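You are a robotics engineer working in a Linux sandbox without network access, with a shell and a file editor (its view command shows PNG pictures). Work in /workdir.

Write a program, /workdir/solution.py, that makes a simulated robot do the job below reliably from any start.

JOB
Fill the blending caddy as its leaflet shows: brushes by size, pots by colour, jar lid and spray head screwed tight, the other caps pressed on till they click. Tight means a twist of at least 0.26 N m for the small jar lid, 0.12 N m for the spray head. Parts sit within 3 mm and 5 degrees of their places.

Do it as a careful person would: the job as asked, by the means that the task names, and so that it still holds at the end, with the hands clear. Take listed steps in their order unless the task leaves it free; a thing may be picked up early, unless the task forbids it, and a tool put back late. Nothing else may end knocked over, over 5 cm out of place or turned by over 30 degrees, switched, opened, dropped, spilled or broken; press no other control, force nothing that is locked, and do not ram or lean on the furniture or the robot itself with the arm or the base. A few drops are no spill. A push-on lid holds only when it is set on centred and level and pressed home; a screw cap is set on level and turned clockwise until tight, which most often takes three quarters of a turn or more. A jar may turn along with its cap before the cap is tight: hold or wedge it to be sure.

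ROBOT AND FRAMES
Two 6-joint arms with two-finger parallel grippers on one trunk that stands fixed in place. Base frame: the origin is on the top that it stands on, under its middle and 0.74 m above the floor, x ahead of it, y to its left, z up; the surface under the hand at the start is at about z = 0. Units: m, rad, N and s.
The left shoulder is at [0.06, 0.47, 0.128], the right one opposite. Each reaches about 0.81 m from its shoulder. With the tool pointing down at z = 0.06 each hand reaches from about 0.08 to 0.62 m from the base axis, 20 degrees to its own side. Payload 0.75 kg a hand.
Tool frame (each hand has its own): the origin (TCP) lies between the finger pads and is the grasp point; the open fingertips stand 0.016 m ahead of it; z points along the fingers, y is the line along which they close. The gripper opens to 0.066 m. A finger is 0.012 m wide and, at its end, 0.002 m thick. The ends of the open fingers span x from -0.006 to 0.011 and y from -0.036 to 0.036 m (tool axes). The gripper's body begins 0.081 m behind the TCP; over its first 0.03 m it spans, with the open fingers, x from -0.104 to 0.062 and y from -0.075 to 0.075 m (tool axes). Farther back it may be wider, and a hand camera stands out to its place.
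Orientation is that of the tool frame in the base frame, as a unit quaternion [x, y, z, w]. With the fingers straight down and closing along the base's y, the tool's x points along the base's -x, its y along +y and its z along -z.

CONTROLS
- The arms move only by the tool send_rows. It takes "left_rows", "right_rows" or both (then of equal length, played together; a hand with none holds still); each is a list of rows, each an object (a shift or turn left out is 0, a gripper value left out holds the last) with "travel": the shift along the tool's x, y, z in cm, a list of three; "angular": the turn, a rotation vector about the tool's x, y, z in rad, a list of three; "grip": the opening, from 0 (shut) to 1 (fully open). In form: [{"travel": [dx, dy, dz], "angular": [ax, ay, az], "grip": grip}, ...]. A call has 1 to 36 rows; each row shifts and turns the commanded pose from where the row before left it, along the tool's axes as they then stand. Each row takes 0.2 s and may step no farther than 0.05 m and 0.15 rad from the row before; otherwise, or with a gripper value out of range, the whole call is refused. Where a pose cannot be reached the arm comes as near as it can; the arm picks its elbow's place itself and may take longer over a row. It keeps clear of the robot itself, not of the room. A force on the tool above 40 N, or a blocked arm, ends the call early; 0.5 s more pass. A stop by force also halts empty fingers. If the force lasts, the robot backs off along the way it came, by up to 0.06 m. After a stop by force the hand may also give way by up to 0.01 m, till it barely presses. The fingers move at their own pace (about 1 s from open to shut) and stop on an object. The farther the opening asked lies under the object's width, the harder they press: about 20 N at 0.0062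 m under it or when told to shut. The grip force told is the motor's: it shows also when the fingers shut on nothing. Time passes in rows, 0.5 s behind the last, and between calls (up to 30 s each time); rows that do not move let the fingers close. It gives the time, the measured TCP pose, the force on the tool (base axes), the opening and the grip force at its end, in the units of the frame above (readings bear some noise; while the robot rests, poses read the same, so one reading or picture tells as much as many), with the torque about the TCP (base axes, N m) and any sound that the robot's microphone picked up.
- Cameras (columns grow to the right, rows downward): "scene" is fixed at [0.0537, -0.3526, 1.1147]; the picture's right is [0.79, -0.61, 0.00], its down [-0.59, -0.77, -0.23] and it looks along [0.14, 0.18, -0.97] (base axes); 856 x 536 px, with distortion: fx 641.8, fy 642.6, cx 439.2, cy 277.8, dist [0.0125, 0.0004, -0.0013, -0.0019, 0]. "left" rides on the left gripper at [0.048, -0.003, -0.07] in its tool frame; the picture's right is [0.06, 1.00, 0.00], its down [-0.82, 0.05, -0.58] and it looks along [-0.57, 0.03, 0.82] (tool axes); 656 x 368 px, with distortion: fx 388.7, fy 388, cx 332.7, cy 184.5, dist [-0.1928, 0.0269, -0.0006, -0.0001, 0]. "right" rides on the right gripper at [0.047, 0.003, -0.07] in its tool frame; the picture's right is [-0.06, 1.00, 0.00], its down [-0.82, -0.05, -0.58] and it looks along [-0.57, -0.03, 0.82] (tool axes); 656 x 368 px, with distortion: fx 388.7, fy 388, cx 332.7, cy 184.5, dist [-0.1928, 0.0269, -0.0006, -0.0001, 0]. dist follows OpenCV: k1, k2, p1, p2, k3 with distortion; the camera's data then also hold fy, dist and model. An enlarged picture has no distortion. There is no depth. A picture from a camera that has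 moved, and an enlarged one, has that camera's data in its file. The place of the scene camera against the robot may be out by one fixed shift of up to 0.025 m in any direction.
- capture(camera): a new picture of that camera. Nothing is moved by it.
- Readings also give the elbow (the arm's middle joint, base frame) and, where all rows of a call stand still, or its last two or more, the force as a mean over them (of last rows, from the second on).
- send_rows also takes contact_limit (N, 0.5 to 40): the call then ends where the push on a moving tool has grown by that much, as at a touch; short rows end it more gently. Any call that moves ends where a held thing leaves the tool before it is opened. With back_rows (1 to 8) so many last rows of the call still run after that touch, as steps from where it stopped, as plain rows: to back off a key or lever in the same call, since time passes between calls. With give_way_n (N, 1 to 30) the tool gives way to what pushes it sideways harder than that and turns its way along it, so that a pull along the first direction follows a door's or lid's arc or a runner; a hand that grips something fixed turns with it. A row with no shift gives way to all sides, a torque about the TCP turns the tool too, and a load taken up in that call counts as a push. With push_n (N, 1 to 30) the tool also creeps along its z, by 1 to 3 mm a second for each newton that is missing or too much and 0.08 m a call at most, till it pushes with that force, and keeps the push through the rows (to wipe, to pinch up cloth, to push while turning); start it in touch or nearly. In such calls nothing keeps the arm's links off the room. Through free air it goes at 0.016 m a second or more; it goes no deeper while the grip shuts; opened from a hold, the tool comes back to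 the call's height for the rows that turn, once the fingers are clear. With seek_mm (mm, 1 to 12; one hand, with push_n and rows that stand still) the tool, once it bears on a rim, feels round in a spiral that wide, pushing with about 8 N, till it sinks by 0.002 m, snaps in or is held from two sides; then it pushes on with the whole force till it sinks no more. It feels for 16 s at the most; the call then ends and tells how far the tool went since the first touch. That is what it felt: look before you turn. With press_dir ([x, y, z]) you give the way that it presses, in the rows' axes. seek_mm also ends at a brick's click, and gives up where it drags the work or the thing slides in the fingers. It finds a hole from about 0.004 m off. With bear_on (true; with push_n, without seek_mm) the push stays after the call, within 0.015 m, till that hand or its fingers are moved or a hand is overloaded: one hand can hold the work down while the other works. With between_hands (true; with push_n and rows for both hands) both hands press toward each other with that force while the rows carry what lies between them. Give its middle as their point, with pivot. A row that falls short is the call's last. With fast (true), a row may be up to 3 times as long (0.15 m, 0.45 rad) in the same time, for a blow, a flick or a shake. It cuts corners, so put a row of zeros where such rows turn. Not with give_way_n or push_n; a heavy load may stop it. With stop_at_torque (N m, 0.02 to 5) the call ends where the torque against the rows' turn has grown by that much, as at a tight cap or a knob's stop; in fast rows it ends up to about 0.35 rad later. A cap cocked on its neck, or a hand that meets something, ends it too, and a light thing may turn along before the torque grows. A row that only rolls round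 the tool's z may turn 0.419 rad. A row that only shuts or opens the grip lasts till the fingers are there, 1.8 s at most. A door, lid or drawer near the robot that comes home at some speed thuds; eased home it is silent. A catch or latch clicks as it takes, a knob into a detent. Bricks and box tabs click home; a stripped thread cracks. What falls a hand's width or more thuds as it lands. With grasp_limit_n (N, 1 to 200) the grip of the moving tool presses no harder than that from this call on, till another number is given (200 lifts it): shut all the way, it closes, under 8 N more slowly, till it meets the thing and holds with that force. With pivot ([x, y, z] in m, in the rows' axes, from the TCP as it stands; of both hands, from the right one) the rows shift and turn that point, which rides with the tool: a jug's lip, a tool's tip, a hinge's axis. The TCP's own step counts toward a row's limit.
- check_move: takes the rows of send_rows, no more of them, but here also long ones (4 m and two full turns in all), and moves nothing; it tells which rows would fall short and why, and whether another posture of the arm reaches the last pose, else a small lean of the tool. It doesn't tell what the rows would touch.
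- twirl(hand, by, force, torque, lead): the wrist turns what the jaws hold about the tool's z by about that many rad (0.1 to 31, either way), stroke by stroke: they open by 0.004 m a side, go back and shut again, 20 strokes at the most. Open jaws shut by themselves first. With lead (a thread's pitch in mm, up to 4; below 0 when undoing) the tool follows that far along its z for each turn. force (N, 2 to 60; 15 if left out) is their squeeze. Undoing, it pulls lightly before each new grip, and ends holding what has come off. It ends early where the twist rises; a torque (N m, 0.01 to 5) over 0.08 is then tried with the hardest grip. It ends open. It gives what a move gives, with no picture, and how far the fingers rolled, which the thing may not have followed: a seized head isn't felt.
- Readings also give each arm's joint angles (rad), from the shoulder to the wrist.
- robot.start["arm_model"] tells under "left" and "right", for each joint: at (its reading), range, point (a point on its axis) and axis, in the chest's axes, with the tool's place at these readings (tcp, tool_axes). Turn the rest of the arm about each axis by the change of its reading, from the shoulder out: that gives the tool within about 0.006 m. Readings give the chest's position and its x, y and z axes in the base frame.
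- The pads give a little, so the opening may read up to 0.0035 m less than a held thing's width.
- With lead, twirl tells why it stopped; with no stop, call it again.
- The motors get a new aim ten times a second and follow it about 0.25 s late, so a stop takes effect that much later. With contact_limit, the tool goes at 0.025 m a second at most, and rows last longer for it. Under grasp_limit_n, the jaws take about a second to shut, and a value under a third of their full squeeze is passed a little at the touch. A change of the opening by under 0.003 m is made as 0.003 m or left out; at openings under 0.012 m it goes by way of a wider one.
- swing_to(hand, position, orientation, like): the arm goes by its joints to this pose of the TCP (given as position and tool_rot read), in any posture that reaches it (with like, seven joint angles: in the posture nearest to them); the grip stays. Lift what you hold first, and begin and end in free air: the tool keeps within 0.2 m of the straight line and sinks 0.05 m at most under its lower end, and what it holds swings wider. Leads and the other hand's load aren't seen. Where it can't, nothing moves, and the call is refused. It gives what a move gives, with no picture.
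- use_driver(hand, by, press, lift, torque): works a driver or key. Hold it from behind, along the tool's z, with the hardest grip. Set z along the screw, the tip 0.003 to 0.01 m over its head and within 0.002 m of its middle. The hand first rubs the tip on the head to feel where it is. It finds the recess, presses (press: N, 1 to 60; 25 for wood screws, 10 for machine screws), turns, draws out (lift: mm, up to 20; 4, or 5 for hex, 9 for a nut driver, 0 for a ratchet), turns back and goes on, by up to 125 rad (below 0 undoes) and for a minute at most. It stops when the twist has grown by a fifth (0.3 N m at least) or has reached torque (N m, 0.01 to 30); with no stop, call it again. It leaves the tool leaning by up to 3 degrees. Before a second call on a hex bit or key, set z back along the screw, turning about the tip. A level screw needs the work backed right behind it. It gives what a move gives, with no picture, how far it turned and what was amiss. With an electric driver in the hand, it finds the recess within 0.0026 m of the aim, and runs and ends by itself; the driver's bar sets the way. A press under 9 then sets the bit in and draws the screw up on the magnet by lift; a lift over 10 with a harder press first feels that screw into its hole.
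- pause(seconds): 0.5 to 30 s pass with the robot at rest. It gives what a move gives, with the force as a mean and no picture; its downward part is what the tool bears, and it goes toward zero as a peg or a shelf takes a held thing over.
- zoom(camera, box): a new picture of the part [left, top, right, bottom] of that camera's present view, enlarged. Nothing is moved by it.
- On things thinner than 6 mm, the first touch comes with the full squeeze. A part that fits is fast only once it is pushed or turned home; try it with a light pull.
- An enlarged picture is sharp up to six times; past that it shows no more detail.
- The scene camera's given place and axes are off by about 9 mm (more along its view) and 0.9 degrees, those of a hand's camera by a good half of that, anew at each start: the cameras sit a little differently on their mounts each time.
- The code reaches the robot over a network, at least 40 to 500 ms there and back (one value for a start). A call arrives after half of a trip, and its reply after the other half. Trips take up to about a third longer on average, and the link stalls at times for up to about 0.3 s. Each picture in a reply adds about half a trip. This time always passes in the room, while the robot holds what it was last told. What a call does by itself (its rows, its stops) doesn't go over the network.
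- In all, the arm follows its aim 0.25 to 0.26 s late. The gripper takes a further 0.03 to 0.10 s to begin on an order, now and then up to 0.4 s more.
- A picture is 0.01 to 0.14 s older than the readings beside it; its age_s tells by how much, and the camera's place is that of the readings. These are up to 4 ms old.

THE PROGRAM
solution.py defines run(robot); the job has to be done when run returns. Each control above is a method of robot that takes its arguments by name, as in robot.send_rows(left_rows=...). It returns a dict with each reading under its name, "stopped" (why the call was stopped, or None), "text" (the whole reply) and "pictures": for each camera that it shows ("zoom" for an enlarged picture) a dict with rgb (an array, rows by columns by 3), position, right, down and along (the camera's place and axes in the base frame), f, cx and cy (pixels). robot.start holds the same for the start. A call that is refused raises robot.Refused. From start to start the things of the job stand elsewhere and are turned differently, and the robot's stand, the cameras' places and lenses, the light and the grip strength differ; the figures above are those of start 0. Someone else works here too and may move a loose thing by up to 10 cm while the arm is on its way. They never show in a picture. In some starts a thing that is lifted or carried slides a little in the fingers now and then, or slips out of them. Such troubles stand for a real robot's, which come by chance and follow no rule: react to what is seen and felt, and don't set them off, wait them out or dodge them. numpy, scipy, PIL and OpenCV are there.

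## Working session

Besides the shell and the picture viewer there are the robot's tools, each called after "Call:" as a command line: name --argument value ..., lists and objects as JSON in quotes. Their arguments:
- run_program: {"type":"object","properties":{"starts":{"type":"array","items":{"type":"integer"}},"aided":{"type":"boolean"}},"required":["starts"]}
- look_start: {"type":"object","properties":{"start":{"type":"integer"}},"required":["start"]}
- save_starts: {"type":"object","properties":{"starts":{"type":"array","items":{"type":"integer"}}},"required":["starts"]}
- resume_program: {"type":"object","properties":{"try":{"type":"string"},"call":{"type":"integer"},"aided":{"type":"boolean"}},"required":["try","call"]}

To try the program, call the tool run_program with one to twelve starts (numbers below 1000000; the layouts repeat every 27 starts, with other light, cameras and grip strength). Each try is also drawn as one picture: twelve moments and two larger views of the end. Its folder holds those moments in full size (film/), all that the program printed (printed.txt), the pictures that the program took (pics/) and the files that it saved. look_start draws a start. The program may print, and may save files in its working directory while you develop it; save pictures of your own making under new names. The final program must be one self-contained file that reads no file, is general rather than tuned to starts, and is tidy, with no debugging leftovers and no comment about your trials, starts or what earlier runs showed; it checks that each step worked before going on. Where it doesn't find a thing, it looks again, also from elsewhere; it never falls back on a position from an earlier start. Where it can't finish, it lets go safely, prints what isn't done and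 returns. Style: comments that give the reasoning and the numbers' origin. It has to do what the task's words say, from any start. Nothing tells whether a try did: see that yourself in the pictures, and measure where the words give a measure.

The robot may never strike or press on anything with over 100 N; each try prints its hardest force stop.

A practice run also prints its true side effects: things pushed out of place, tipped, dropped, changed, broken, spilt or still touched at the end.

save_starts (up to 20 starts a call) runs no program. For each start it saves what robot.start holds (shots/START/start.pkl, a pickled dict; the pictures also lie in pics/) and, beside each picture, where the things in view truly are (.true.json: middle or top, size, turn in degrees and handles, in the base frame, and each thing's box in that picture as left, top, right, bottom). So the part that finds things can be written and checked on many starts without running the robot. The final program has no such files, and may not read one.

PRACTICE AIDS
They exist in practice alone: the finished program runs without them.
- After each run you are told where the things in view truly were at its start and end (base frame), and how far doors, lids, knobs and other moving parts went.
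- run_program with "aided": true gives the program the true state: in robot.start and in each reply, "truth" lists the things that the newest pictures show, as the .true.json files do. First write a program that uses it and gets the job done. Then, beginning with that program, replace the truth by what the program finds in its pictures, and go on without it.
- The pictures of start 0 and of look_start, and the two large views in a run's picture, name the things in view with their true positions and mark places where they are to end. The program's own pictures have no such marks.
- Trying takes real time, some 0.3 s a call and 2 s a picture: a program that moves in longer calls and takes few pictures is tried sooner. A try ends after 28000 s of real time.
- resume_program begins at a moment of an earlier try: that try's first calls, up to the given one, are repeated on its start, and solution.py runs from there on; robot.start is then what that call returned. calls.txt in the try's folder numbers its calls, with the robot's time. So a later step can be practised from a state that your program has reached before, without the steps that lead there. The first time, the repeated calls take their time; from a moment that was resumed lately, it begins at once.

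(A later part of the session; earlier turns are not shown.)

```bash
cd /workdir; cat src/90_job.py
```

```text
# ------------------------------------------------------------------------------------------------
# Seating parts, pressing caps on and screwing them tight
# ------------------------------------------------------------------------------------------------

# Where to try next, around the aim, if a part has landed on a rim. Holes are 1 mm wider than parts.
NUDGES = np.vstack([1.3 * MM * circle(4)[[0, 2, 1, 3]], 2.6 * MM * circle(8)[[1, 5, 3, 7]]])
# The way of a collar onto a neck whose rim it has landed on: aside and up from there (mm) and its
# tilt (deg). Tipped, one side of it goes down beside the neck, is drawn against it and stood up.
HOOK = np.array([(0, 4, 0), (4.5, 3, 12), (4.5, 1, 12), (4.5, -0.5, 12), (4.5, -2, 12), (2.5, -2, 12), (0.5, -2, 12),
                 (-1.5, -2, 12), (-3.5, -2, 12), (-3.5, -1.5, 8.4), (-3.5, -1.5, 4.8), (-3.5, -1.5, 1.2),
                 (-3.5, -1.5, -2.4), (-3.5, -3.5, -2.4), (0, -4, 0)])
FOOT_HOLD = 4 * MM * Z     # the TCP on a vessel's axis when the fingertips reach 20 mm up from its foot
ROLL = 130 * DEG           # one stroke of the wrist


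class Unscrewed(Trouble):
    """A cap has come up without its vessel."""


def downward(force):
    return np.r_[-force * Z, 0, 0, 0]


def clicked(arm):
    return 'snap' in arm.heard or 'click' in arm.heard


class Fitter(Hands):

    def aim(self, arm, seat):
        """One picture shows the held part and the caddy. It gives the tool pose for a seat in it."""
        view, before = self.picture(arm), arm.grasp
        if self.sight_held(arm, view) < arm.held.bar or swung(before, arm.grasp):
            raise Trouble(f'the {arm.held.name} does not sit in the fingers as it should')
        return self.tool_for(arm, self.sight_caddy(view, min(1.5 * arm.held.bar, 0.3)) @ seat)

    def press(self, arm, tool):
        """Push a cap down, harder and harder, till it clicks. That takes 8 to 12 N if it is centred."""
        for force in (8, 13, 18):
            if not clicked(arm):
                arm.guide(shift((arm.tool - tool)[2, 3] * Z) @ tool, touching=True, load=downward(force))
        arm.guide(shift((arm.tool - tool)[2, 3] * Z) @ tool, touching=True)
        arm.held.snaps = not clicked(arm)

    def settle(self, arm, tool, touch):
        """Lower the held part till it rests, and tell whether it is in."""
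        part = arm.held
        height = self.descend(arm, tool, touch)
        if part.snaps and height < part.gates[-1] + 3 * MM:
            self.press(arm, tool)
            return not part.snaps
        return DEEPEST < height < part.rest

    def tap(self, arm, tool, rim):
        """Lift the held part off a rim and set it down again at a new aim."""
        for pose in (shift((arm.tool - tool)[:3, 3] * [1, 1, 0]) @ tool, tool):
            arm.guide(shift((rim + 5 * MM) * Z) @ pose)
        return self.settle(arm, tool, rim + MM)

    def hook(self, arm, tool, rim):
        """Work the spray head's collar over the neck, from a side on which there is room to tip it."""
        base, sides = shift(rim * Z) @ tool, circle(8)[:, None]
        aside, up, tilt = HOOK.T[..., None]
        lips = (base @ arm.grasp)[:3, 3] + 10.5 * MM * sides    # the collar's inner radius
        tilts = twist(tilt * DEG * np.dstack([np.cross(Z, sides), 0 * sides]))
        ways = shift((aside * sides + up * Z) * MM) @ about(lips, tilts) @ base
        space = Space(arm, self.obstacles(arm, self.parts[arm.held.vessel]), arm.opening)
        room = space.room(arm.angles_for(ways)).min(1)
        way = ways[np.argmax(np.minimum(room, 6 * MM) + self.random.uniform(0, 2 * MM, len(room)))]
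        if room.max() > 0:
            arm.follow(arm.line(*way[:2]), speed=0.5, free=False)
            for pose, angle in zip(way[2:], tilt[2:, 0]):
                arm.guide(pose, touching=angle < 6)
        return self.settle(arm, tool, rim)

    def work_in(self, arm, tool):
        """Get the held part off the rim that it has landed on, and in. It tells whether that worked."""
        part, rim = arm.held, (arm.tool - tool)[2, 3]
        if not 0 < rim < part.gates[0] + 4 * MM:
            return False
        if rim < part.gates[-1] + 4 * MM and part.shape is SPRAY_HEAD:
            return any(self.hook(arm, shift(nudge) @ tool, rim) for nudge in (0 * Z, 0 * Z, *NUDGES[:4]))
        if rim < part.gates[-1] + 4 * MM and (part.snaps or part.vessel):
            # Feeling round for the way in overshoots about as far as it had to go.
            arm.seek()
            tool = shift((arm.tool - tool)[:3, 3] * [0.5, 0.5, 0]) @ tool
            return self.settle(arm, tool, (arm.tool - tool)[2, 3])
        # Anything taller than a cap would swing in the fingers under that much force.
        return any(self.tap(arm, shift(nudge) @ tool, rim) for nudge in NUDGES)

    def insert(self, arm, seat):
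        """Lower the held part through its gates. If it does not go in, raise it and aim afresh."""
        part, arm.heard = arm.held, ''
        doubt = 5 * MM if isinstance(part.shape, Brush) else MM    # how well its lower end is known
        for _ in range(3):
            tool = self.aim(arm, seat)
            if self.settle(arm, tool, part.gates[0] + doubt) or self.work_in(arm, tool):
                return
            arm.follow(arm.line(shift((part.gates[0] + LIFT) * Z) @ tool), speed=0.5)
        raise Trouble(f'the {part.name} does not go in')

    def put_down(self, arm, stop):
        if not self.over_seat(arm.held, stop):
            return super().put_down(arm, stop)
        seat = inverse(self.caddy) @ stop
        self.carry(arm, stop)
        self.insert(arm, seat)
        self.release(arm, self.caddy @ seat)

    def run_down(self, arm):
        """Turn a cap clockwise on a vessel in its well, pressing lightly, stroke by stroke."""
        cap, base = arm.held, arm.tool
        centre, middle = (base @ arm.grasp)[:3, 3], 24
        turns = np.arange(-middle, middle + 1) * 5 * DEG
        angles = arm.angles_for(about(centre, turn(2, turns)) @ base)
        opening = arm.hold.width + 10 * MM
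        free = Space(arm, self.obstacles(arm, self.parts[cap.vessel]), opening).room(angles) > 4 * MM
        smooth = abs(np.diff(angles, axis=0)).max(1) < 0.3
        first = middle + int(np.cumprod(free[middle + 1:] & smooth[middle:]).sum())
        last = middle - int(np.cumprod(free[middle - 1::-1] & smooth[middle - 1::-1]).sum())
        if first - last < 4:
            raise Trouble(f'there is no room to turn the {cap.name}')
        at, turned, sunk = middle, 0, 0
        thread = max(centre[2] - self.seat_of(cap)[2, 3], 0)    # if the hand sinks more, it has slid down the cap

        def poses(indices):
            return shift(sunk * Z) @ about(centre, turn(2, turns[indices])) @ base

        # By 330 degrees the thread has surely taken, and the vessel begins to turn along.
        while turned < 330 * DEG:
            if at > last:
                arm.follow(arm.line(*poses(np.arange(at, last - 1, -1))), speed=0.5, free=False, load=downward(7))
                turned, sunk = turned + turns[at] - turns[last], np.clip((arm.tool - base)[2, 3], -thread, 0)
                arm.guide(poses(last), touching=True)
            at = first if turned < 330 * DEG else middle
            arm.grip(opening)
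            arm.follow(arm.line(*poses(np.arange(last, at + 1))))
            arm.guide(poses(at))
            arm.guide(poses(at))
            arm.grip(0)
            if not arm.holds_its_width():
                raise Trouble(f'the fingers lost the {cap.name}')

    @contextlib.contextmanager
    def joined(self, arm):
        """Take the held cap and its vessel for one part. If the other hand then finds no vessel
        under the cap, the thread has not taken, and they are two again."""
        cap, hold, grasp, origin = arm.held, arm.hold, arm.grasp, arm.origin
        if not cap.vessel:
            yield
            return
        vessel, apart, lower = self.parts[cap.vessel], dict(vars(cap)), shift(-CAPPED[cap.shape].height * Z)
        cap.join(vessel)
        arm.hold, arm.origin, vessel.pose = hold.at(inverse(lower) @ hold.pose), vessel.pose, None
        arm.first_grasp = arm.grasp = grasp @ lower
        try:
            yield
        except Unscrewed:
            vars(cap).update(apart)
            arm.hold, arm.first_grasp, arm.grasp, arm.origin = hold, grasp, grasp, origin
            vessel.pose, vessel.lost, vessel.seated = self.seat_of(vessel), True, False
            raise

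    def meeting(self, arm, helper):
        """Postures in which one hand holds a vessel about level and the other is ready to take its foot."""
        side = np.sign(helper.shoulder[1, 3])
        x, y, z, yaw, tilt, spin = grid([0.3, 0.36, 0.42], [-0.04, 0.04], [0.26, 0.33], [-20, 0, 20],
                                        [80, 90, 100], np.arange(12) * 30).T
        vessels = shift(np.c_[x, y, z]) @ turn(2, yaw * DEG) @ turn(0, side * tilt * DEG) @ turn(2, spin * DEG)
        holding = arm.angles_for(vessels @ inverse(arm.grasp))
        # The helper's wrist rolls round the vessel's axis, so any roll will do to begin with.
        ready = solve_angles(inverse(helper.base) @ vessels @ shift(FOOT_HOLD - BACK_OFF * Z))
        ready[:, 5] = -ROLL / 2
        with self.imagined(parked=helper):
            room = self.space(arm).room(holding)
        with self.imagined(parked=arm):
            stroke = ready[:, None] + np.linspace(0, ROLL, 5)[:, None] * np.eye(6)[5]
            room = np.minimum(room, self.space(helper, FULL_OPENING).room(stroke).min(1))
        merit = np.where(room > 0.015, arm.ease(holding) + helper.ease(ready) + np.minimum(ready[:, 4], 0.8)
                         - 0.5 * span(holding, arm.angles), -9)
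        best = merit.argmax()
        if merit[best] == -9:
            raise Trouble('there is no room for the hands to meet')
        return holding[best], ready[best]

    def sight_foot(self, helper, vessel, pose):
        """The two arms disagree by up to 5 mm, so the helper looks for itself."""
        fit = Fit([self.picture(helper)], vessel.shape, pose, [0.004, 0.004, 1e-4, 3 * MM, 3 * MM, 2 * MM],
                  (25, 14, 9, 5, 3, 2))
        return fit.pose if fit.share > 0.4 else pose

    def centre_on_foot(self, helper, pose):
        """Put the open fingers round the foot of a vessel, along its axis."""
        now = helper.tool
        tool = shift(spot(pose, FOOT_HOLD) - now[:3, 3]) @ about(now[:3, 3], swing(now[:3, 2], pose[:3, 2])) @ now
        tool = tool @ shift(-MM * X)    # a little toward the middle of the pads
        if length((tool - now)[:3, 3]) > 0.02:
            helper.follow(helper.line(tool @ shift(-0.03 * Z), tool @ shift(-6 * MM * Z)), speed=0.7)
            helper.guide(tool @ shift(-3 * MM * Z))
        helper.guide(tool)
        helper.guide(tool)

    def twist_tight(self, arm, helper):
        """Roll the held vessel against its cap in steps. It tells the greatest lasting twist.

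        The moment read includes the wrist's friction, which is measured with open fingers first.
        A running thread bumps every 30 degrees, so only a twist that lasts that long counts.
        """
        vessel, lasting = arm.held, [0]
        pose = self.sight_foot(helper, vessel, arm.tool @ arm.grasp)
        helper.hold = Hold(helper, None, vessel.shape.foot, FULL_OPENING)
        self.centre_on_foot(helper, pose)
        for _ in range(6):
            pose = self.sight_foot(helper, vessel, pose)
            self.centre_on_foot(helper, pose)
            friction = np.mean([helper.roll(0.06) for _ in range(3)][1:])
            helper.grip(0)
            if not helper.holds_its_width():
                raise (Unscrewed if helper.opening < 6 * MM else Trouble)(f'the {helper.name} hand found no foot to hold')
            twists, done = [0, 0], False
            while helper.readings[5] < ROLL / 2 and not done:
                twists.append(helper.roll(0.13) - friction)
                lasting.append(max(np.median(twists[-4:]), min(twists[-2:]) - 0.05))
                # From about 0.15 N m over the twist asked, the cap rolls out of the other hand.
                done = lasting[-1] > vessel.tight + 0.09 or np.sum(np.array(lasting) > vessel.tight + 0.04) > 5
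            helper.roll(-0.03)
            if done:
                break
            helper.grip(FULL_OPENING)
            helper.roll(-ROLL / 2 - helper.readings[5])
        self.back_off(helper)
        return max(lasting)

    def tighten(self, arm):
        """A vessel turns along in its well long before its cap is tight. So it is lifted out by
        the cap, the other hand takes its foot and twists it tight, and it is put back."""
        helper, vessel = self.other(arm), arm.held
        arm.follow(arm.line(shift((CADDY.TOP - CADDY.FLOOR + LIFT) * Z) @ arm.tool), speed=0.5)
        with self.joined(arm):
            self.sight_held(arm, self.picture(arm))
            holding, ready = self.meeting(arm, helper)
            self.go(arm, holding)
            self.go(helper, ready, FULL_OPENING)
            # The twist read is up to a fifth too high.
            if self.twist_tight(arm, helper) < 1.2 * vessel.tight:
                raise Trouble(f'the {vessel.name} does not get tight')
        vessel.tight = 0
        self.park(helper)
        self.carry(arm, self.seat_of(vessel))
        self.insert(arm, vessel.seat)


# ------------------------------------------------------------------------------------------------
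# The job
# ------------------------------------------------------------------------------------------------

ATTEMPTS = 8


class Job(Fitter):

    def is_home(self, part):
        """Whether a part is done with and in its seat. The seats leave no more play than the 3 mm and
        5 degrees allowed, so the limits only have to tell inside from outside, whatever a picture misses."""
        off = inverse(self.seat_of(part)) @ part.pose
        facing = np.cos(heading(off[:3, 0]) - part.shape.spins).max()
        return (not part.tight and not part.snaps and length(off[:3, 3]) < 7 * MM
                and min(off[2, 2], facing) > np.cos(8 * DEG))

    def seen_seated(self, views, part, bar):
        """Measure a part that has been left in its seat, and tell whether it is still there."""
        fit = Fit(views, part.shape, part.pose, [0.025, 0.025, 0.003, 2 * MM, 2 * MM, MM], (12, 8, 5, 3, 2),
                  self.things(part), part.pose @ shift(part.shape.top / 3 * Z))
        if len(fit.hits) < 10 * len(views):    # it is all but hidden
            return True
        part.pose = fit.pose
        return merit_of(fit, views, part, 0.9) > bar and self.is_home(part)

    def install(self, part):
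        """Bring a part into its seat, make it fast, and look whether it stays there."""
        if not self.is_home(part):
            arm = self.fetch(part)
            # What is taken in its seat isn't pulled out: a cap may be half fast.
            if not self.over_seat(part, arm.origin):
                self.lift(arm)
                self.carry(arm, self.seat_of(part))
            self.insert(arm, part.seat)
            if part.vessel:
                self.run_down(arm)
            if part.tight:
                self.tighten(arm)
            self.release(arm, self.seat_of(part))
            if not self.seen_seated([self.picture(arm)], part, part.bar):
                raise Trouble(f'the {part.name} is not seen in its seat')
        part.seated = True

    def stage(self, part):
        """The brushes will stand 0.2 m high. What they would cut off is moved out beforehand."""
        with self.imagined(self.later(part)):
            late = self.best_take(part)
        if len(part.shape.rests) and late < EASY and self.best_take(part) > late + 0.3:
            self.relay(part, *self.plan_relay(part))

    def recover(self, skip):
        """After trouble, find out what the hands hold, and free them."""
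        for arm in self.arms:
            if arm.hold is not None:
                arm.take_hold()
            if arm.held is not None and not arm.holds_its_width():
                part, pose, arm.held = arm.held, arm.tool @ arm.grasp, None
                part.pose = pose if self.over_seat(part, pose) else shift(arm.tool[:3, 3] * [1, 1, 0]) @ part.shape.attitudes[0]
            if arm.held is None and arm.hold is not None:
                self.back_off(arm)
        for arm in self.arms:
            if arm.held is not None:
                with contextlib.suppress(Trouble):
                    self.lift(arm)
                self.park(self.other(arm))
                self.set_aside(arm, skip)

    def free_hands(self):
        for skip in range(4):
            try:
                return self.recover(skip)
            except (Trouble, self.robot.Refused) as trouble:
                print(f'Trouble: {trouble}.')
        for arm in self.arms:
            if arm.held is not None:
                self.let_down(arm)

    def attempt(self, step, part):
        """Try a step with a part, and tell whether it went without trouble. After trouble, neither
        the part nor the caddy is taken to be where it was."""
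        try:
            if self.jostled:
                self.find_caddy()
            if part.lost:
                before = part.pose
                self.search(part)
                if before is not None and length((part.pose - before)[:3, 3]) < 6 * MM:
                    part.bar *= 0.7    # a poor look may have raised a false alarm, and must not do so for ever
            step(part)
            return True
        except (Trouble, self.robot.Refused) as trouble:
            print(f'Trouble: {trouble}.')
            self.jostled = part.lost = True
            self.free_hands()
            return False

    def to_do(self, parts=None):
        return [part for part in parts or self.parts.values() if not part.seated]

    def prepare(self):
        """Find everything, and clear the way."""
        self.calibrate()
        self.take_stock()
        for part in sorted(self.to_do(), key=lambda part: not part.lost):
            any(self.attempt(self.stage, part) for _ in range(3))

    def fill(self, parts=None):
        """Install all parts, or some, in the leaflet's order."""
        attempts = collections.Counter()
        while self.to_do(parts):
            part = self.to_do(parts)[0]
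            if attempts[part] == ATTEMPTS:
                raise Trouble(f'{ATTEMPTS} attempts with the {part.name} have failed')
            attempts[part] += 1
            self.attempt(self.install, part)

    def sight_brush(self, part):
        """Measure from above how a brush leans and is turned in its seat, which no side view tells well enough."""
        for _ in range(3):
            top = spot(self.seat_of(part), part.shape.top * Z)
            view = self.look_down_on(top)
            seat = self.sight_caddy(view, 0) @ part.seat
            merit, angle, end = bristle_end(self.close_up(view, top, part.shape.radius + 0.014), part.shape, top)
            if merit > 0.25:
                lean, spin = spot(inverse(seat), end) * [1, 1, 0], wrapped(2 * (angle - heading(seat[:3, 0]))) / 2
                part.pose = self.seat_of(part) @ part.shape.leaning(lean) @ turn(2, spin)
                # The picture tells these to 0.4 mm and 0.5 degrees. The rest of the brush is less off than its top.
                part.askew = bool(length(lean) > 3 * MM or abs(spin) > 3.5 * DEG)
                return
            self.find_caddy()
        raise Trouble(f'the bristles of the {part.name} are not made out')

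    def stand_up(self, part):
        """Undo the lean and the turn of a brush as they were seen from above. Aiming at the seat from
        the side would be some mm off along the line of sight, and push the bridge against the others."""
        off = inverse(self.seat_of(part)) @ part.pose
        move = self.plan(part, self.takes(part, True), self.seat_of(part))
        if move is None:
            return
        arm = self.take(part, move.hold)
        tool = self.tool_for(arm, arm.origin @ inverse(off))
        for pose in (arm.tool, tool, tool):
            arm.guide(shift(4 * MM * Z) @ pose)
        self.descend(arm, tool, 4 * MM)
        self.release(arm, self.seat_of(part))

    def straighten(self, brushes):
        """A brush stands on its tip, with play there and in the bridge. One in three topples as far
        as that allows, or has rolled between the fingers. Those are set anew."""
        for rounds_left in reversed(range(ATTEMPTS)):
            for part in brushes:
                try:
                    self.sight_brush(part)
                except Trouble as trouble:
                    print(f'Not checked: {trouble}.')
            askew = [part for part in brushes if part.askew]
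            if not askew or not rounds_left:
                return
            for part in askew:
                part.askew, part.seated = False, self.attempt(self.stand_up, part)
                self.fill(brushes)

    def look_again(self):
        """Later work may have knocked a part out of its seat."""
        self.find_caddy()
        parts = [part for part in self.parts.values() if part.pose is not None]
        views = self.look_round(parts, 6)
        for part in parts:
            part.seated = self.seen_seated(views, part, 0.1)
            part.lost = not part.seated

    def withdraw(self):
        """Leave both hands clear."""
        for arm in self.arms:
            with contextlib.suppress(Trouble, self.robot.Refused):
                self.park(arm)


def run(robot):
    job = Job(robot)
    brushes = [part for part in job.parts.values() if isinstance(part.shape, Brush)]
    try:
        job.prepare()
        job.fill([job.parts['bridge'], *brushes])
        job.straighten(brushes)
        for _ in range(3):
            job.fill()
            job.straighten(brushes)
            job.look_again()
            if not job.to_do():
                break
    except (Trouble, robot.Refused) as trouble:
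        print(f'Giving up: {trouble}.')
    job.withdraw()
    missing = [part.name + ' (askew)' * part.askew for part in job.parts.values() if part.askew or not part.seated]
    print('Not done: ' + ', '.join(missing) + '.' if missing else 'The caddy is filled.')
```

```bash
cd /workdir; cat src/80_hands.py
```

```text
# ------------------------------------------------------------------------------------------------
# Choosing how to hold a part and where to put it meanwhile
# ------------------------------------------------------------------------------------------------

BACK_OFF = 55 * MM          # from here the hand camera shows a part whole, between the open fingers
LIFT = 35 * MM              # how far a part is raised over what it stood on or in, before it travels
GAPS = 7 * MM, 4 * MM, 2.5 * MM    # between each open finger and the part: as a rule, and in tight places
EASY = 4                    # the merit of an access with some 5 mm of room, well within reach


class Hold:
    """How an arm holds a part: the tool's pose in the part's frame (while planning, a stack of
    them), the width between the pads, and how far the fingers open for it."""

    def __init__(self, arm, pose, width, gap, cost=0):
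        self.arm, self.pose, self.width, self.gap, self.cost = arm, pose, width, gap, cost
        self.opening = min(width + 2 * gap, FULL_OPENING)

    def at(self, pose):
        return Hold(self.arm, pose, self.width, self.gap)


class Move:
    """A hold that suits both ends of a part's way, with the merit of each and the arm's ease at the goal."""

    def __init__(self, hold, take, leave, ease):
        self.hold, self.take, self.leave, self.ease = hold, take, leave, ease


def with_stroke(merit):
    """The merit of each spin for a screw cap, which needs room to be turned from there."""
    stroke = sum(np.cumprod([np.roll(merit > 0, way * step, -1) for step in (1, 2, 3, 4)], 0).sum(0) for way in (-1, 1))
    return np.where((merit > 0) & (stroke > 1), merit + 0.4 * stroke, -9)


class Planner(Workplace):

    def over_seat(self, part, pose):
        return length((pose - self.seat_of(part))[:2, 3]) < 6 * MM and pose[2, 2] > 0.99

    def lift_for(self, part, pose):
        """The way up that a part has to go from a pose: along its axis out of its seat, or out of the block."""
        off = (pose - self.seat_of(part))[:3, 3]
        lift = LIFT + part.shape.reach * np.sin(SWING) * (part.shape is BRIDGE)
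        if length(off[:2]) < 0.025 and pose[2, 2] > 0.9:
            return (lift + max(part.gates[0] - off[2], -0.015)) * pose[:3, 2]
        return (lift - part.shape.bottom * max(pose[2, 2], 0)) * Z

    def later(self, part):
        """Where the parts before this one will be when its turn has come."""
        earlier = itertools.takewhile(lambda other: other is not part, self.parts.values())
        return {other: self.seat_of(other) for other in earlier if not other.seated}

    def access(self, part, hold, pose):
        """How good it is to take or leave a part at a pose (under 0: impossible), for each of its
        spins, and the postures there: backed off along the fingers, at the part, and raised."""
        arm, lift = hold.arm, self.lift_for(part, pose)
        tools = pose @ turn(2, part.shape.spins) @ hold.pose[..., None, :, :]
        stations = np.stack([tools @ shift(-BACK_OFF * Z), tools @ shift(-BACK_OFF / 2 * Z), tools,
                             shift(lift / 2) @ tools, shift(lift) @ tools], -3)
        angles = arm.angles_for(stations)
        angles[~(abs(np.diff(angles, axis=-2)).max((-2, -1)) < 0.45)] = np.nan
        with self.imagined(parked=self.other(arm)):
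            space = Space(arm, self.obstacles(arm, part), hold.opening)
        room = space.room(angles[..., 2, :], floor=False)
        room[room > MM] = space.room(angles[room > MM], floor=False).min(-1)
        lean = np.arccos(np.clip(-tools[..., 2, 2], -1, 1))
        off_centre = length(spot(hold.pose, PAD)[..., None, :2])
        merit = (2 + np.minimum(room / 0.012, 1) + np.minimum(room / 0.004, 1) + arm.ease(angles).min(-1)
                 - 0.5 * lean ** 2 - off_centre / 0.08 - hold.cost)
        return np.where(room > MM, merit, -9), angles[..., ::2, :]

    def takes(self, part, seating=False):
        """The holds in which a part can be taken from where it is, each with its access. Only a
        shape's first kind of hold is firm enough for seating it."""
        shape, found = part.shape, []
        for kinds in (shape.holds[:1 if seating else None], shape.rescues):
            for arm, (poses, width) in itertools.product(self.arms, kinds):
                for rank, gap in enumerate(GAPS):
                    hold = Hold(arm, poses, width, gap, 0.6 * (poses is not shape.holds[0][0]) + 0.4 * rank)
                    merit, angles = self.access(part, hold, part.pose)
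                    usable = merit.max(1) > 0
                    if usable.any():
                        hold.pose = poses[usable]
                        found.append((hold, merit[usable], angles[usable]))
                    if merit.max() > EASY:
                        break
            if found:
                break
        return found

    def best_take(self, part):
        return max([merit.max() for _, merit, _ in self.takes(part)], default=0)

    def plan(self, part, takes, goal):
        """The best move of a part to a goal in one of these holds, or None."""
        ranked = []
        for hold, take, here in takes:
            arm = hold.arm
            leave, there = self.access(part, hold, goal)
            worth = with_stroke(leave) if part.vessel and self.over_seat(part, goal) else leave
            # A hold is worth more if the camera sees the part's lower end in it and looks down, though
            # not right along a vessel, since it could not tell how that tilts.
            arm.lens.pose, cameras = arm.mount, hold.pose @ arm.mount
            rows = arm.lens.pixels(spot(inverse(hold.pose), part.shape.bottom * Z))[0][:, 1]
            sight = 1.5 * (abs(rows / arm.lens.size[1] - 0.5) < 0.45) - 0.5 * cameras[:, 2, 2]
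            if part.shape in (*VESSELS, JAR_LID):
                take = take * np.where(length(cameras[:, None, :2, 3]) < 0.04, 0.8, 1)
            merit = (take[:, :, None] + worth[:, None] + sight[:, None, None] - 0.3 * span(here[:, :, None, 0], arm.angles)
                     - 0.8 * span(here[:, :, None, 2], there[:, None, :, 2]))
            merit = np.where((take[:, :, None] > 0) & (worth[:, None] > 0), merit, 0)
            for which, first, second in zip(*np.unravel_index(np.argsort(-merit, None)[:3], merit.shape)):
                if merit[which, first, second] > 0:
                    move = Move(hold.at(turn(2, part.shape.spins[first]) @ hold.pose[which]), take[which, first],
                                leave[which, second], arm.ease(there[which, second, 1]))
                    ranked.append((merit[which, first, second], move, here[which, first, 2], there[which, second, 2]))
        for _, move, start, end in sorted(ranked, key=lambda one: -one[0])[:4]:
            arm = move.hold.arm
            with self.imagined(parked=self.other(arm)), contextlib.suppress(Trouble):
                self.laden_space(part, move.hold, inverse(move.hold.pose), part.pose).route(start, end)
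                return move
        return None

    def stopovers(self, part, near):
        """The poses at free places on the table, the most promising place first: within easy reach
        of the right arm, which the caddy is nearer to, and of the arm that is near."""
        with self.imagined(self.later(part)):
            solids = self.furniture() + self.things(part)
        solids += self.things(part)
        places = grid(np.arange(0.04, 0.56, 0.01), np.arange(-0.5, 0.2, 0.01), [0])
        free = np.min([solid.distance(places + 0.01 * Z) for solid in solids]
                      + [cKDTree(self.clutter).query(places[:, :2])[0] - 0.01], 0) - part.shape.radius
        tall = np.min([solid.distance(places + 0.15 * Z) for solid in solids], 0)
        right, other = (length(places - arm.shoulder[:3, 3]) for arm in (self.right, near))
        merit = (np.minimum(free, 0.05) + 0.3 * np.minimum(tall, 0.16) - 0.2 * np.maximum(right - 0.5, 0)
                 - 0.2 * np.maximum(other - 0.52, 0) - np.maximum(0.27 - right, 0))
        merit[free < 0.012 - 0.7 * part.shape.bottom] = -9
        for _ in range(10):
            best = merit.argmax()
            if merit[best] > -9:
                merit[length(places - places[best]) < 0.04] = -9
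                yield shift(places[best]) @ part.shape.rests

    def plan_relay(self, part):
        """A move to a pose from which a part can be taken to its seat when its turn has come, and that pose."""
        takes, found = self.takes(part), []
        if not takes:
            raise Trouble(f'neither hand can get at the {part.name}')
        near = max(takes, key=lambda take: take[1].max())[0].arm
        # A brush's stopover is its own socket, in which it is then turned.
        places = [self.seat_of(part) @ yaws(15, 180)[1:]] if isinstance(part.shape, Brush) else self.stopovers(part, near)
        for count, stops in enumerate(places):
            for stop in stops:
                move = self.plan(part, takes, stop)
                if move is None:
                    continue
                with self.imagined({**self.later(part), part: stop}):
                    onward = self.plan(part, self.takes(part, True), self.seat_of(part))
                if onward is not None:
                    lacking = np.maximum([min(EASY, move.take) - move.leave, EASY - onward.take, 0.5 - onward.ease], 0).sum()
                    found.append((lacking, move, stop))
                    if not lacking:
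                        return move, stop
            if found and count >= 2:
                break
        if not found:
            raise Trouble(f'there is no way to bring the {part.name} within reach')
        return min(found, key=lambda one: one[0])[1:]


# ------------------------------------------------------------------------------------------------
# Taking a part and putting it down
# ------------------------------------------------------------------------------------------------

RESTING = 2.5 * MM      # in free air the hand lags by 2.2 mm at most; at this lag it presses with some 4 N
STRAYING = 6.5 * MM     # on the first short steps after a long move it misses by 5.5 mm at most
DEEPEST = -9 * MM       # lower than this under its goal, the fingers would meet what the part should


def pinched(grasp, hold):
    """The fingers push a part to their middle and square to them; it can only slide and swing."""
    slip = untwist(shift(-PAD) @ grasp @ hold @ shift(PAD)) * [0, 1, 0, 1, 0, 1]
    return shift(PAD) @ twist(slip) @ shift(-PAD) @ inverse(hold)


def swung(before, after):
    """Whether two grasps differ so much that room for the hand in one doesn't mean room in the other."""
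    return angle_between(before[:3, 2], after[:3, 2]) > 6 * DEG


class Hands(Planner):

    def sight_part(self, view, part):
        """Measure a part afresh. It rests on something, so its height and tilt are nearly known."""
        shape = part.shape
        frame, spread = resting_freedom(shape, part.pose)
        slides = np.arange(-12, 13, 1.5) * MM
        yaws = [0] if part.pose[2, 2] > 0.99 and shape is not BRIDGE else slides[::2] / shape.reach
        fit = fit_around([view], shape, part.pose, frame, grid([0], [0], yaws, slides, slides, [0]), spread,
                         self.things(part))
        if merit_of(fit, [view], part, 0.9) < part.bar:
            raise Trouble(f'the {part.name} is not where it was')
        return fit.pose

    def take(self, part, hold):
        """Look at a part from close by, and shut the fingers on it."""
        arm = hold.arm
        if len(part.shape.spins) > 2:
            # A round part has no front, so its y may as well be the line that the fingers close along.
            spin = turn(2, heading(hold.pose[:3, 1]) - np.pi / 2)
            part.pose, hold = part.pose @ spin, hold.at(inverse(spin) @ hold.pose)
        self.park(self.other(arm))
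        self.go(arm, arm.angles_for(part.pose @ hold.pose @ shift(-BACK_OFF * Z)), hold.opening)
        part.pose, arm.hold = self.sight_part(self.picture(arm), part), hold
        tool = part.pose @ hold.pose
        arm.follow(arm.line(tool @ shift(-0.03 * Z), tool @ shift(-9 * MM * Z)), speed=0.7)
        for back in (6, 3, 0, 0, 0):
            arm.guide(tool @ shift(-back * MM * Z))
            miss = length(arm.tool[:3, 3] - spot(tool, -back * MM * Z))
            if miss > STRAYING:
                raise Trouble(f'the fingers have run into something at the {part.name}')
            if not back and miss < 1.3 * MM:
                break
        arm.grip(0)
        if not arm.holds_its_width():
            raise Trouble(f'the fingers closed to {arm.opening / MM:.0f} mm on the {part.name}')
        arm.held, arm.grasp = part, pinched(inverse(arm.tool) @ part.pose, hold.pose)
        arm.first_grasp, arm.origin, part.pose = arm.grasp, part.pose, None
        return arm

    def lift(self, arm):
        """Raise the held part straight up, and the last 20 mm of the way to where it has most room."""
        lift = self.lift_for(arm.held, arm.tool @ arm.grasp)
        ends = shift(lift + 0.012 * np.vstack([0 * Z, circle(8)])) @ arm.tool
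        best = np.minimum(self.space(arm).room(arm.angles_for(ends)), 0.008).argmax()
        arm.follow(arm.line(shift(lift - 0.02 * unit(lift)) @ arm.tool, ends[best]), speed=0.6)

    def sight_held(self, arm, view):
        """Measure how a part sits in the fingers. It may have slid or swung, but not toward a finger.
        It tells the share of its edges that were found."""
        shape = arm.held.shape
        if shape is OVERCAP:
            shape = Squeezed(shape, min((arm.opening + 0.5 * MM) / arm.hold.width, 1))
        slides, swings = np.arange(-9, 10, 1.5) * MM, np.arange(-24, 25, 2) * (1.8 if shape is BRIDGE else 1) * DEG
        fit = fit_around([view], shape, view.tool @ arm.first_grasp, view.tool @ shift(PAD),
                         grid([0], swings, [0], slides, [0], slides),
                         np.r_[np.minimum([0.015, 0.025, 0.015], MM / arm.held.shape.reach), MM, 0.4 * MM, MM])
        arm.grasp = inverse(view.tool) @ fit.pose
        return fit.share

    def sight_caddy(self, view, bar):
        """The caddy as seen from where the hand is, which also takes out what calibration left.
        A picture that shows little of it is good for this place only."""
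        fit = Fit([view], CADDY, self.caddy, [1e-4, 1e-4, 0.004, 1.2 * MM, 1.2 * MM, 0.4 * MM], (6, 4, 3, 2),
                  self.things(CADDY) + view.arm.cargo(), shift(view.tool[:3, 3] * [1, 1, 0]))
        if len(fit.hits) > 30 and fit.share < bar:
            raise Trouble('the caddy is not where it was')
        if fit.count > 35:
            self.move_caddy(fit.pose)
        return fit.pose if fit.count > 15 else self.caddy

    def tool_for(self, arm, goal):
        """The tool pose, nearest to the present one, at which the held part is at the goal."""
        shape, now = arm.held.shape, arm.tool @ arm.grasp
        if len(shape.spins) > 2:
            goal = shift(goal[:3, 3] - now[:3, 3]) @ about(now[:3, 3], swing(now[:3, 2], goal[:3, 2])) @ now
        else:
            goals = goal @ turn(2, shape.spins)
            goal = goals[np.argmax(goals[:, :3, 0] @ now[:3, 0])]
        return goal @ inverse(arm.grasp)

    def carry(self, arm, goal):
        """Bring the held part over its goal. If it turns out to have swung in the fingers, the hand
        has to go elsewhere for that."""
        for _ in range(3):
            merit, angles = self.access(arm.held, arm.hold.at(inverse(arm.grasp)), goal)
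            if merit.max() < 0 and not swung(arm.first_grasp, arm.grasp):
                merit, angles = self.access(arm.held, arm.hold, goal)
            if merit.max() < 0:
                raise Trouble(f'the {arm.held.name} cannot be put down as it is held')
            worth = np.maximum(merit, with_stroke(merit)) if arm.held.vessel else merit
            self.go(arm, angles[np.argmax(np.where(merit > 0, worth - 0.8 * span(angles[:, 2], arm.angles), -99)), 2])
            planned = arm.grasp
            self.sight_held(arm, self.picture(arm))
            if not swung(planned, arm.grasp):
                return
        raise Trouble(f'the {arm.held.name} keeps swinging in the fingers')

    def descend(self, arm, tool, touch):
        """Lower the held part in short steps till it rests on something, which it may from the height
        touch on. It tells how high over its goal it has stayed; at DEEPEST it has met nothing."""
        start = min(arm.tool[2, 3] - tool[2, 3], touch + 8 * MM)
        way = arm.line(shift(start * Z) @ tool)
        if span(way[0], way[-1]) > 6 * MM:
            arm.follow(way, speed=0.5, free=False)
        height, lag = start, 0
        while height > DEEPEST - RESTING:
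            height -= MM if height < touch and lag > RESTING / 2 else 2 * MM
            lag = arm.guide(shift(height * Z) @ tool, touching=height < touch)
            if lag > (RESTING if height < touch else STRAYING):
                arm.guide(shift((height + lag) * Z) @ tool, touching=True)
                return height + lag
        return DEEPEST

    def back_off(self, arm):
        """Open the fingers and draw them back, as far as there is room."""
        arm.grip(arm.hold.opening)
        arm.hold = None
        tools = arm.tool @ shift(-np.linspace(0, BACK_OFF, 12)[:, None] * Z)
        room = self.space(arm).room(arm.angles_for(tools), floor=False)
        count = np.cumprod(room > np.clip(room[0], -0.02, 0) - 3 * MM).sum()
        if count > 1:
            arm.follow(arm.line(tools[count - 1]), speed=0.7)

    def release(self, arm, pose):
        arm.held.pose, arm.held = pose, None
        self.back_off(arm)

    def put_down(self, arm, stop):
        self.carry(arm, stop)
        if self.descend(arm, self.tool_for(arm, stop), 4 * MM) > 8 * MM:
            self.clutter = np.vstack([self.clutter, stop[:2, 3]])
            raise Trouble(f'something is in the way under the {arm.held.name}')
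        self.release(arm, stop)

    def set_aside(self, arm, skip):
        """Put the held part on the table, leaving out some places, or else back where it came from."""
        part, hold = arm.held, arm.hold.at(inverse(arm.grasp))
        stops = (stop for stops in self.stopovers(part, arm) for stop in stops if self.access(part, hold, stop)[0].max() > 0)
        self.put_down(arm, next(itertools.islice(stops, skip, None), arm.origin))

    def let_down(self, arm):
        """The last resort: lower the held part where it is till it rests on something, and let go."""
        lowest = min(solid.low[2] for solid in arm.cargo())
        self.descend(arm, shift(-lowest * Z) @ arm.tool, lowest + MM)
        self.release(arm, arm.tool @ arm.grasp)

    def relay(self, part, move, stop):
        arm = self.take(part, move.hold)
        self.lift(arm)
        self.put_down(arm, stop)

    def fetch(self, part):
        """Take a part in a hold that it can be seated in, by way of a stopover if need be. With the
        arm nearly stretched, its aim scatters too much for the caddy's holes."""
        move = self.plan(part, self.takes(part, True), self.seat_of(part))
        if move is None or move.ease < 0.5 and len(part.shape.rests):
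            try:
                relay = self.plan_relay(part)
            except Trouble:
                if move is None:
                    raise
            else:
                self.relay(part, *relay)
                move = self.plan(part, self.takes(part, True), self.seat_of(part))
        if move is None:
            raise Trouble(f'the {part.name} cannot be brought to its place')
        return self.take(part, move.hold)
```

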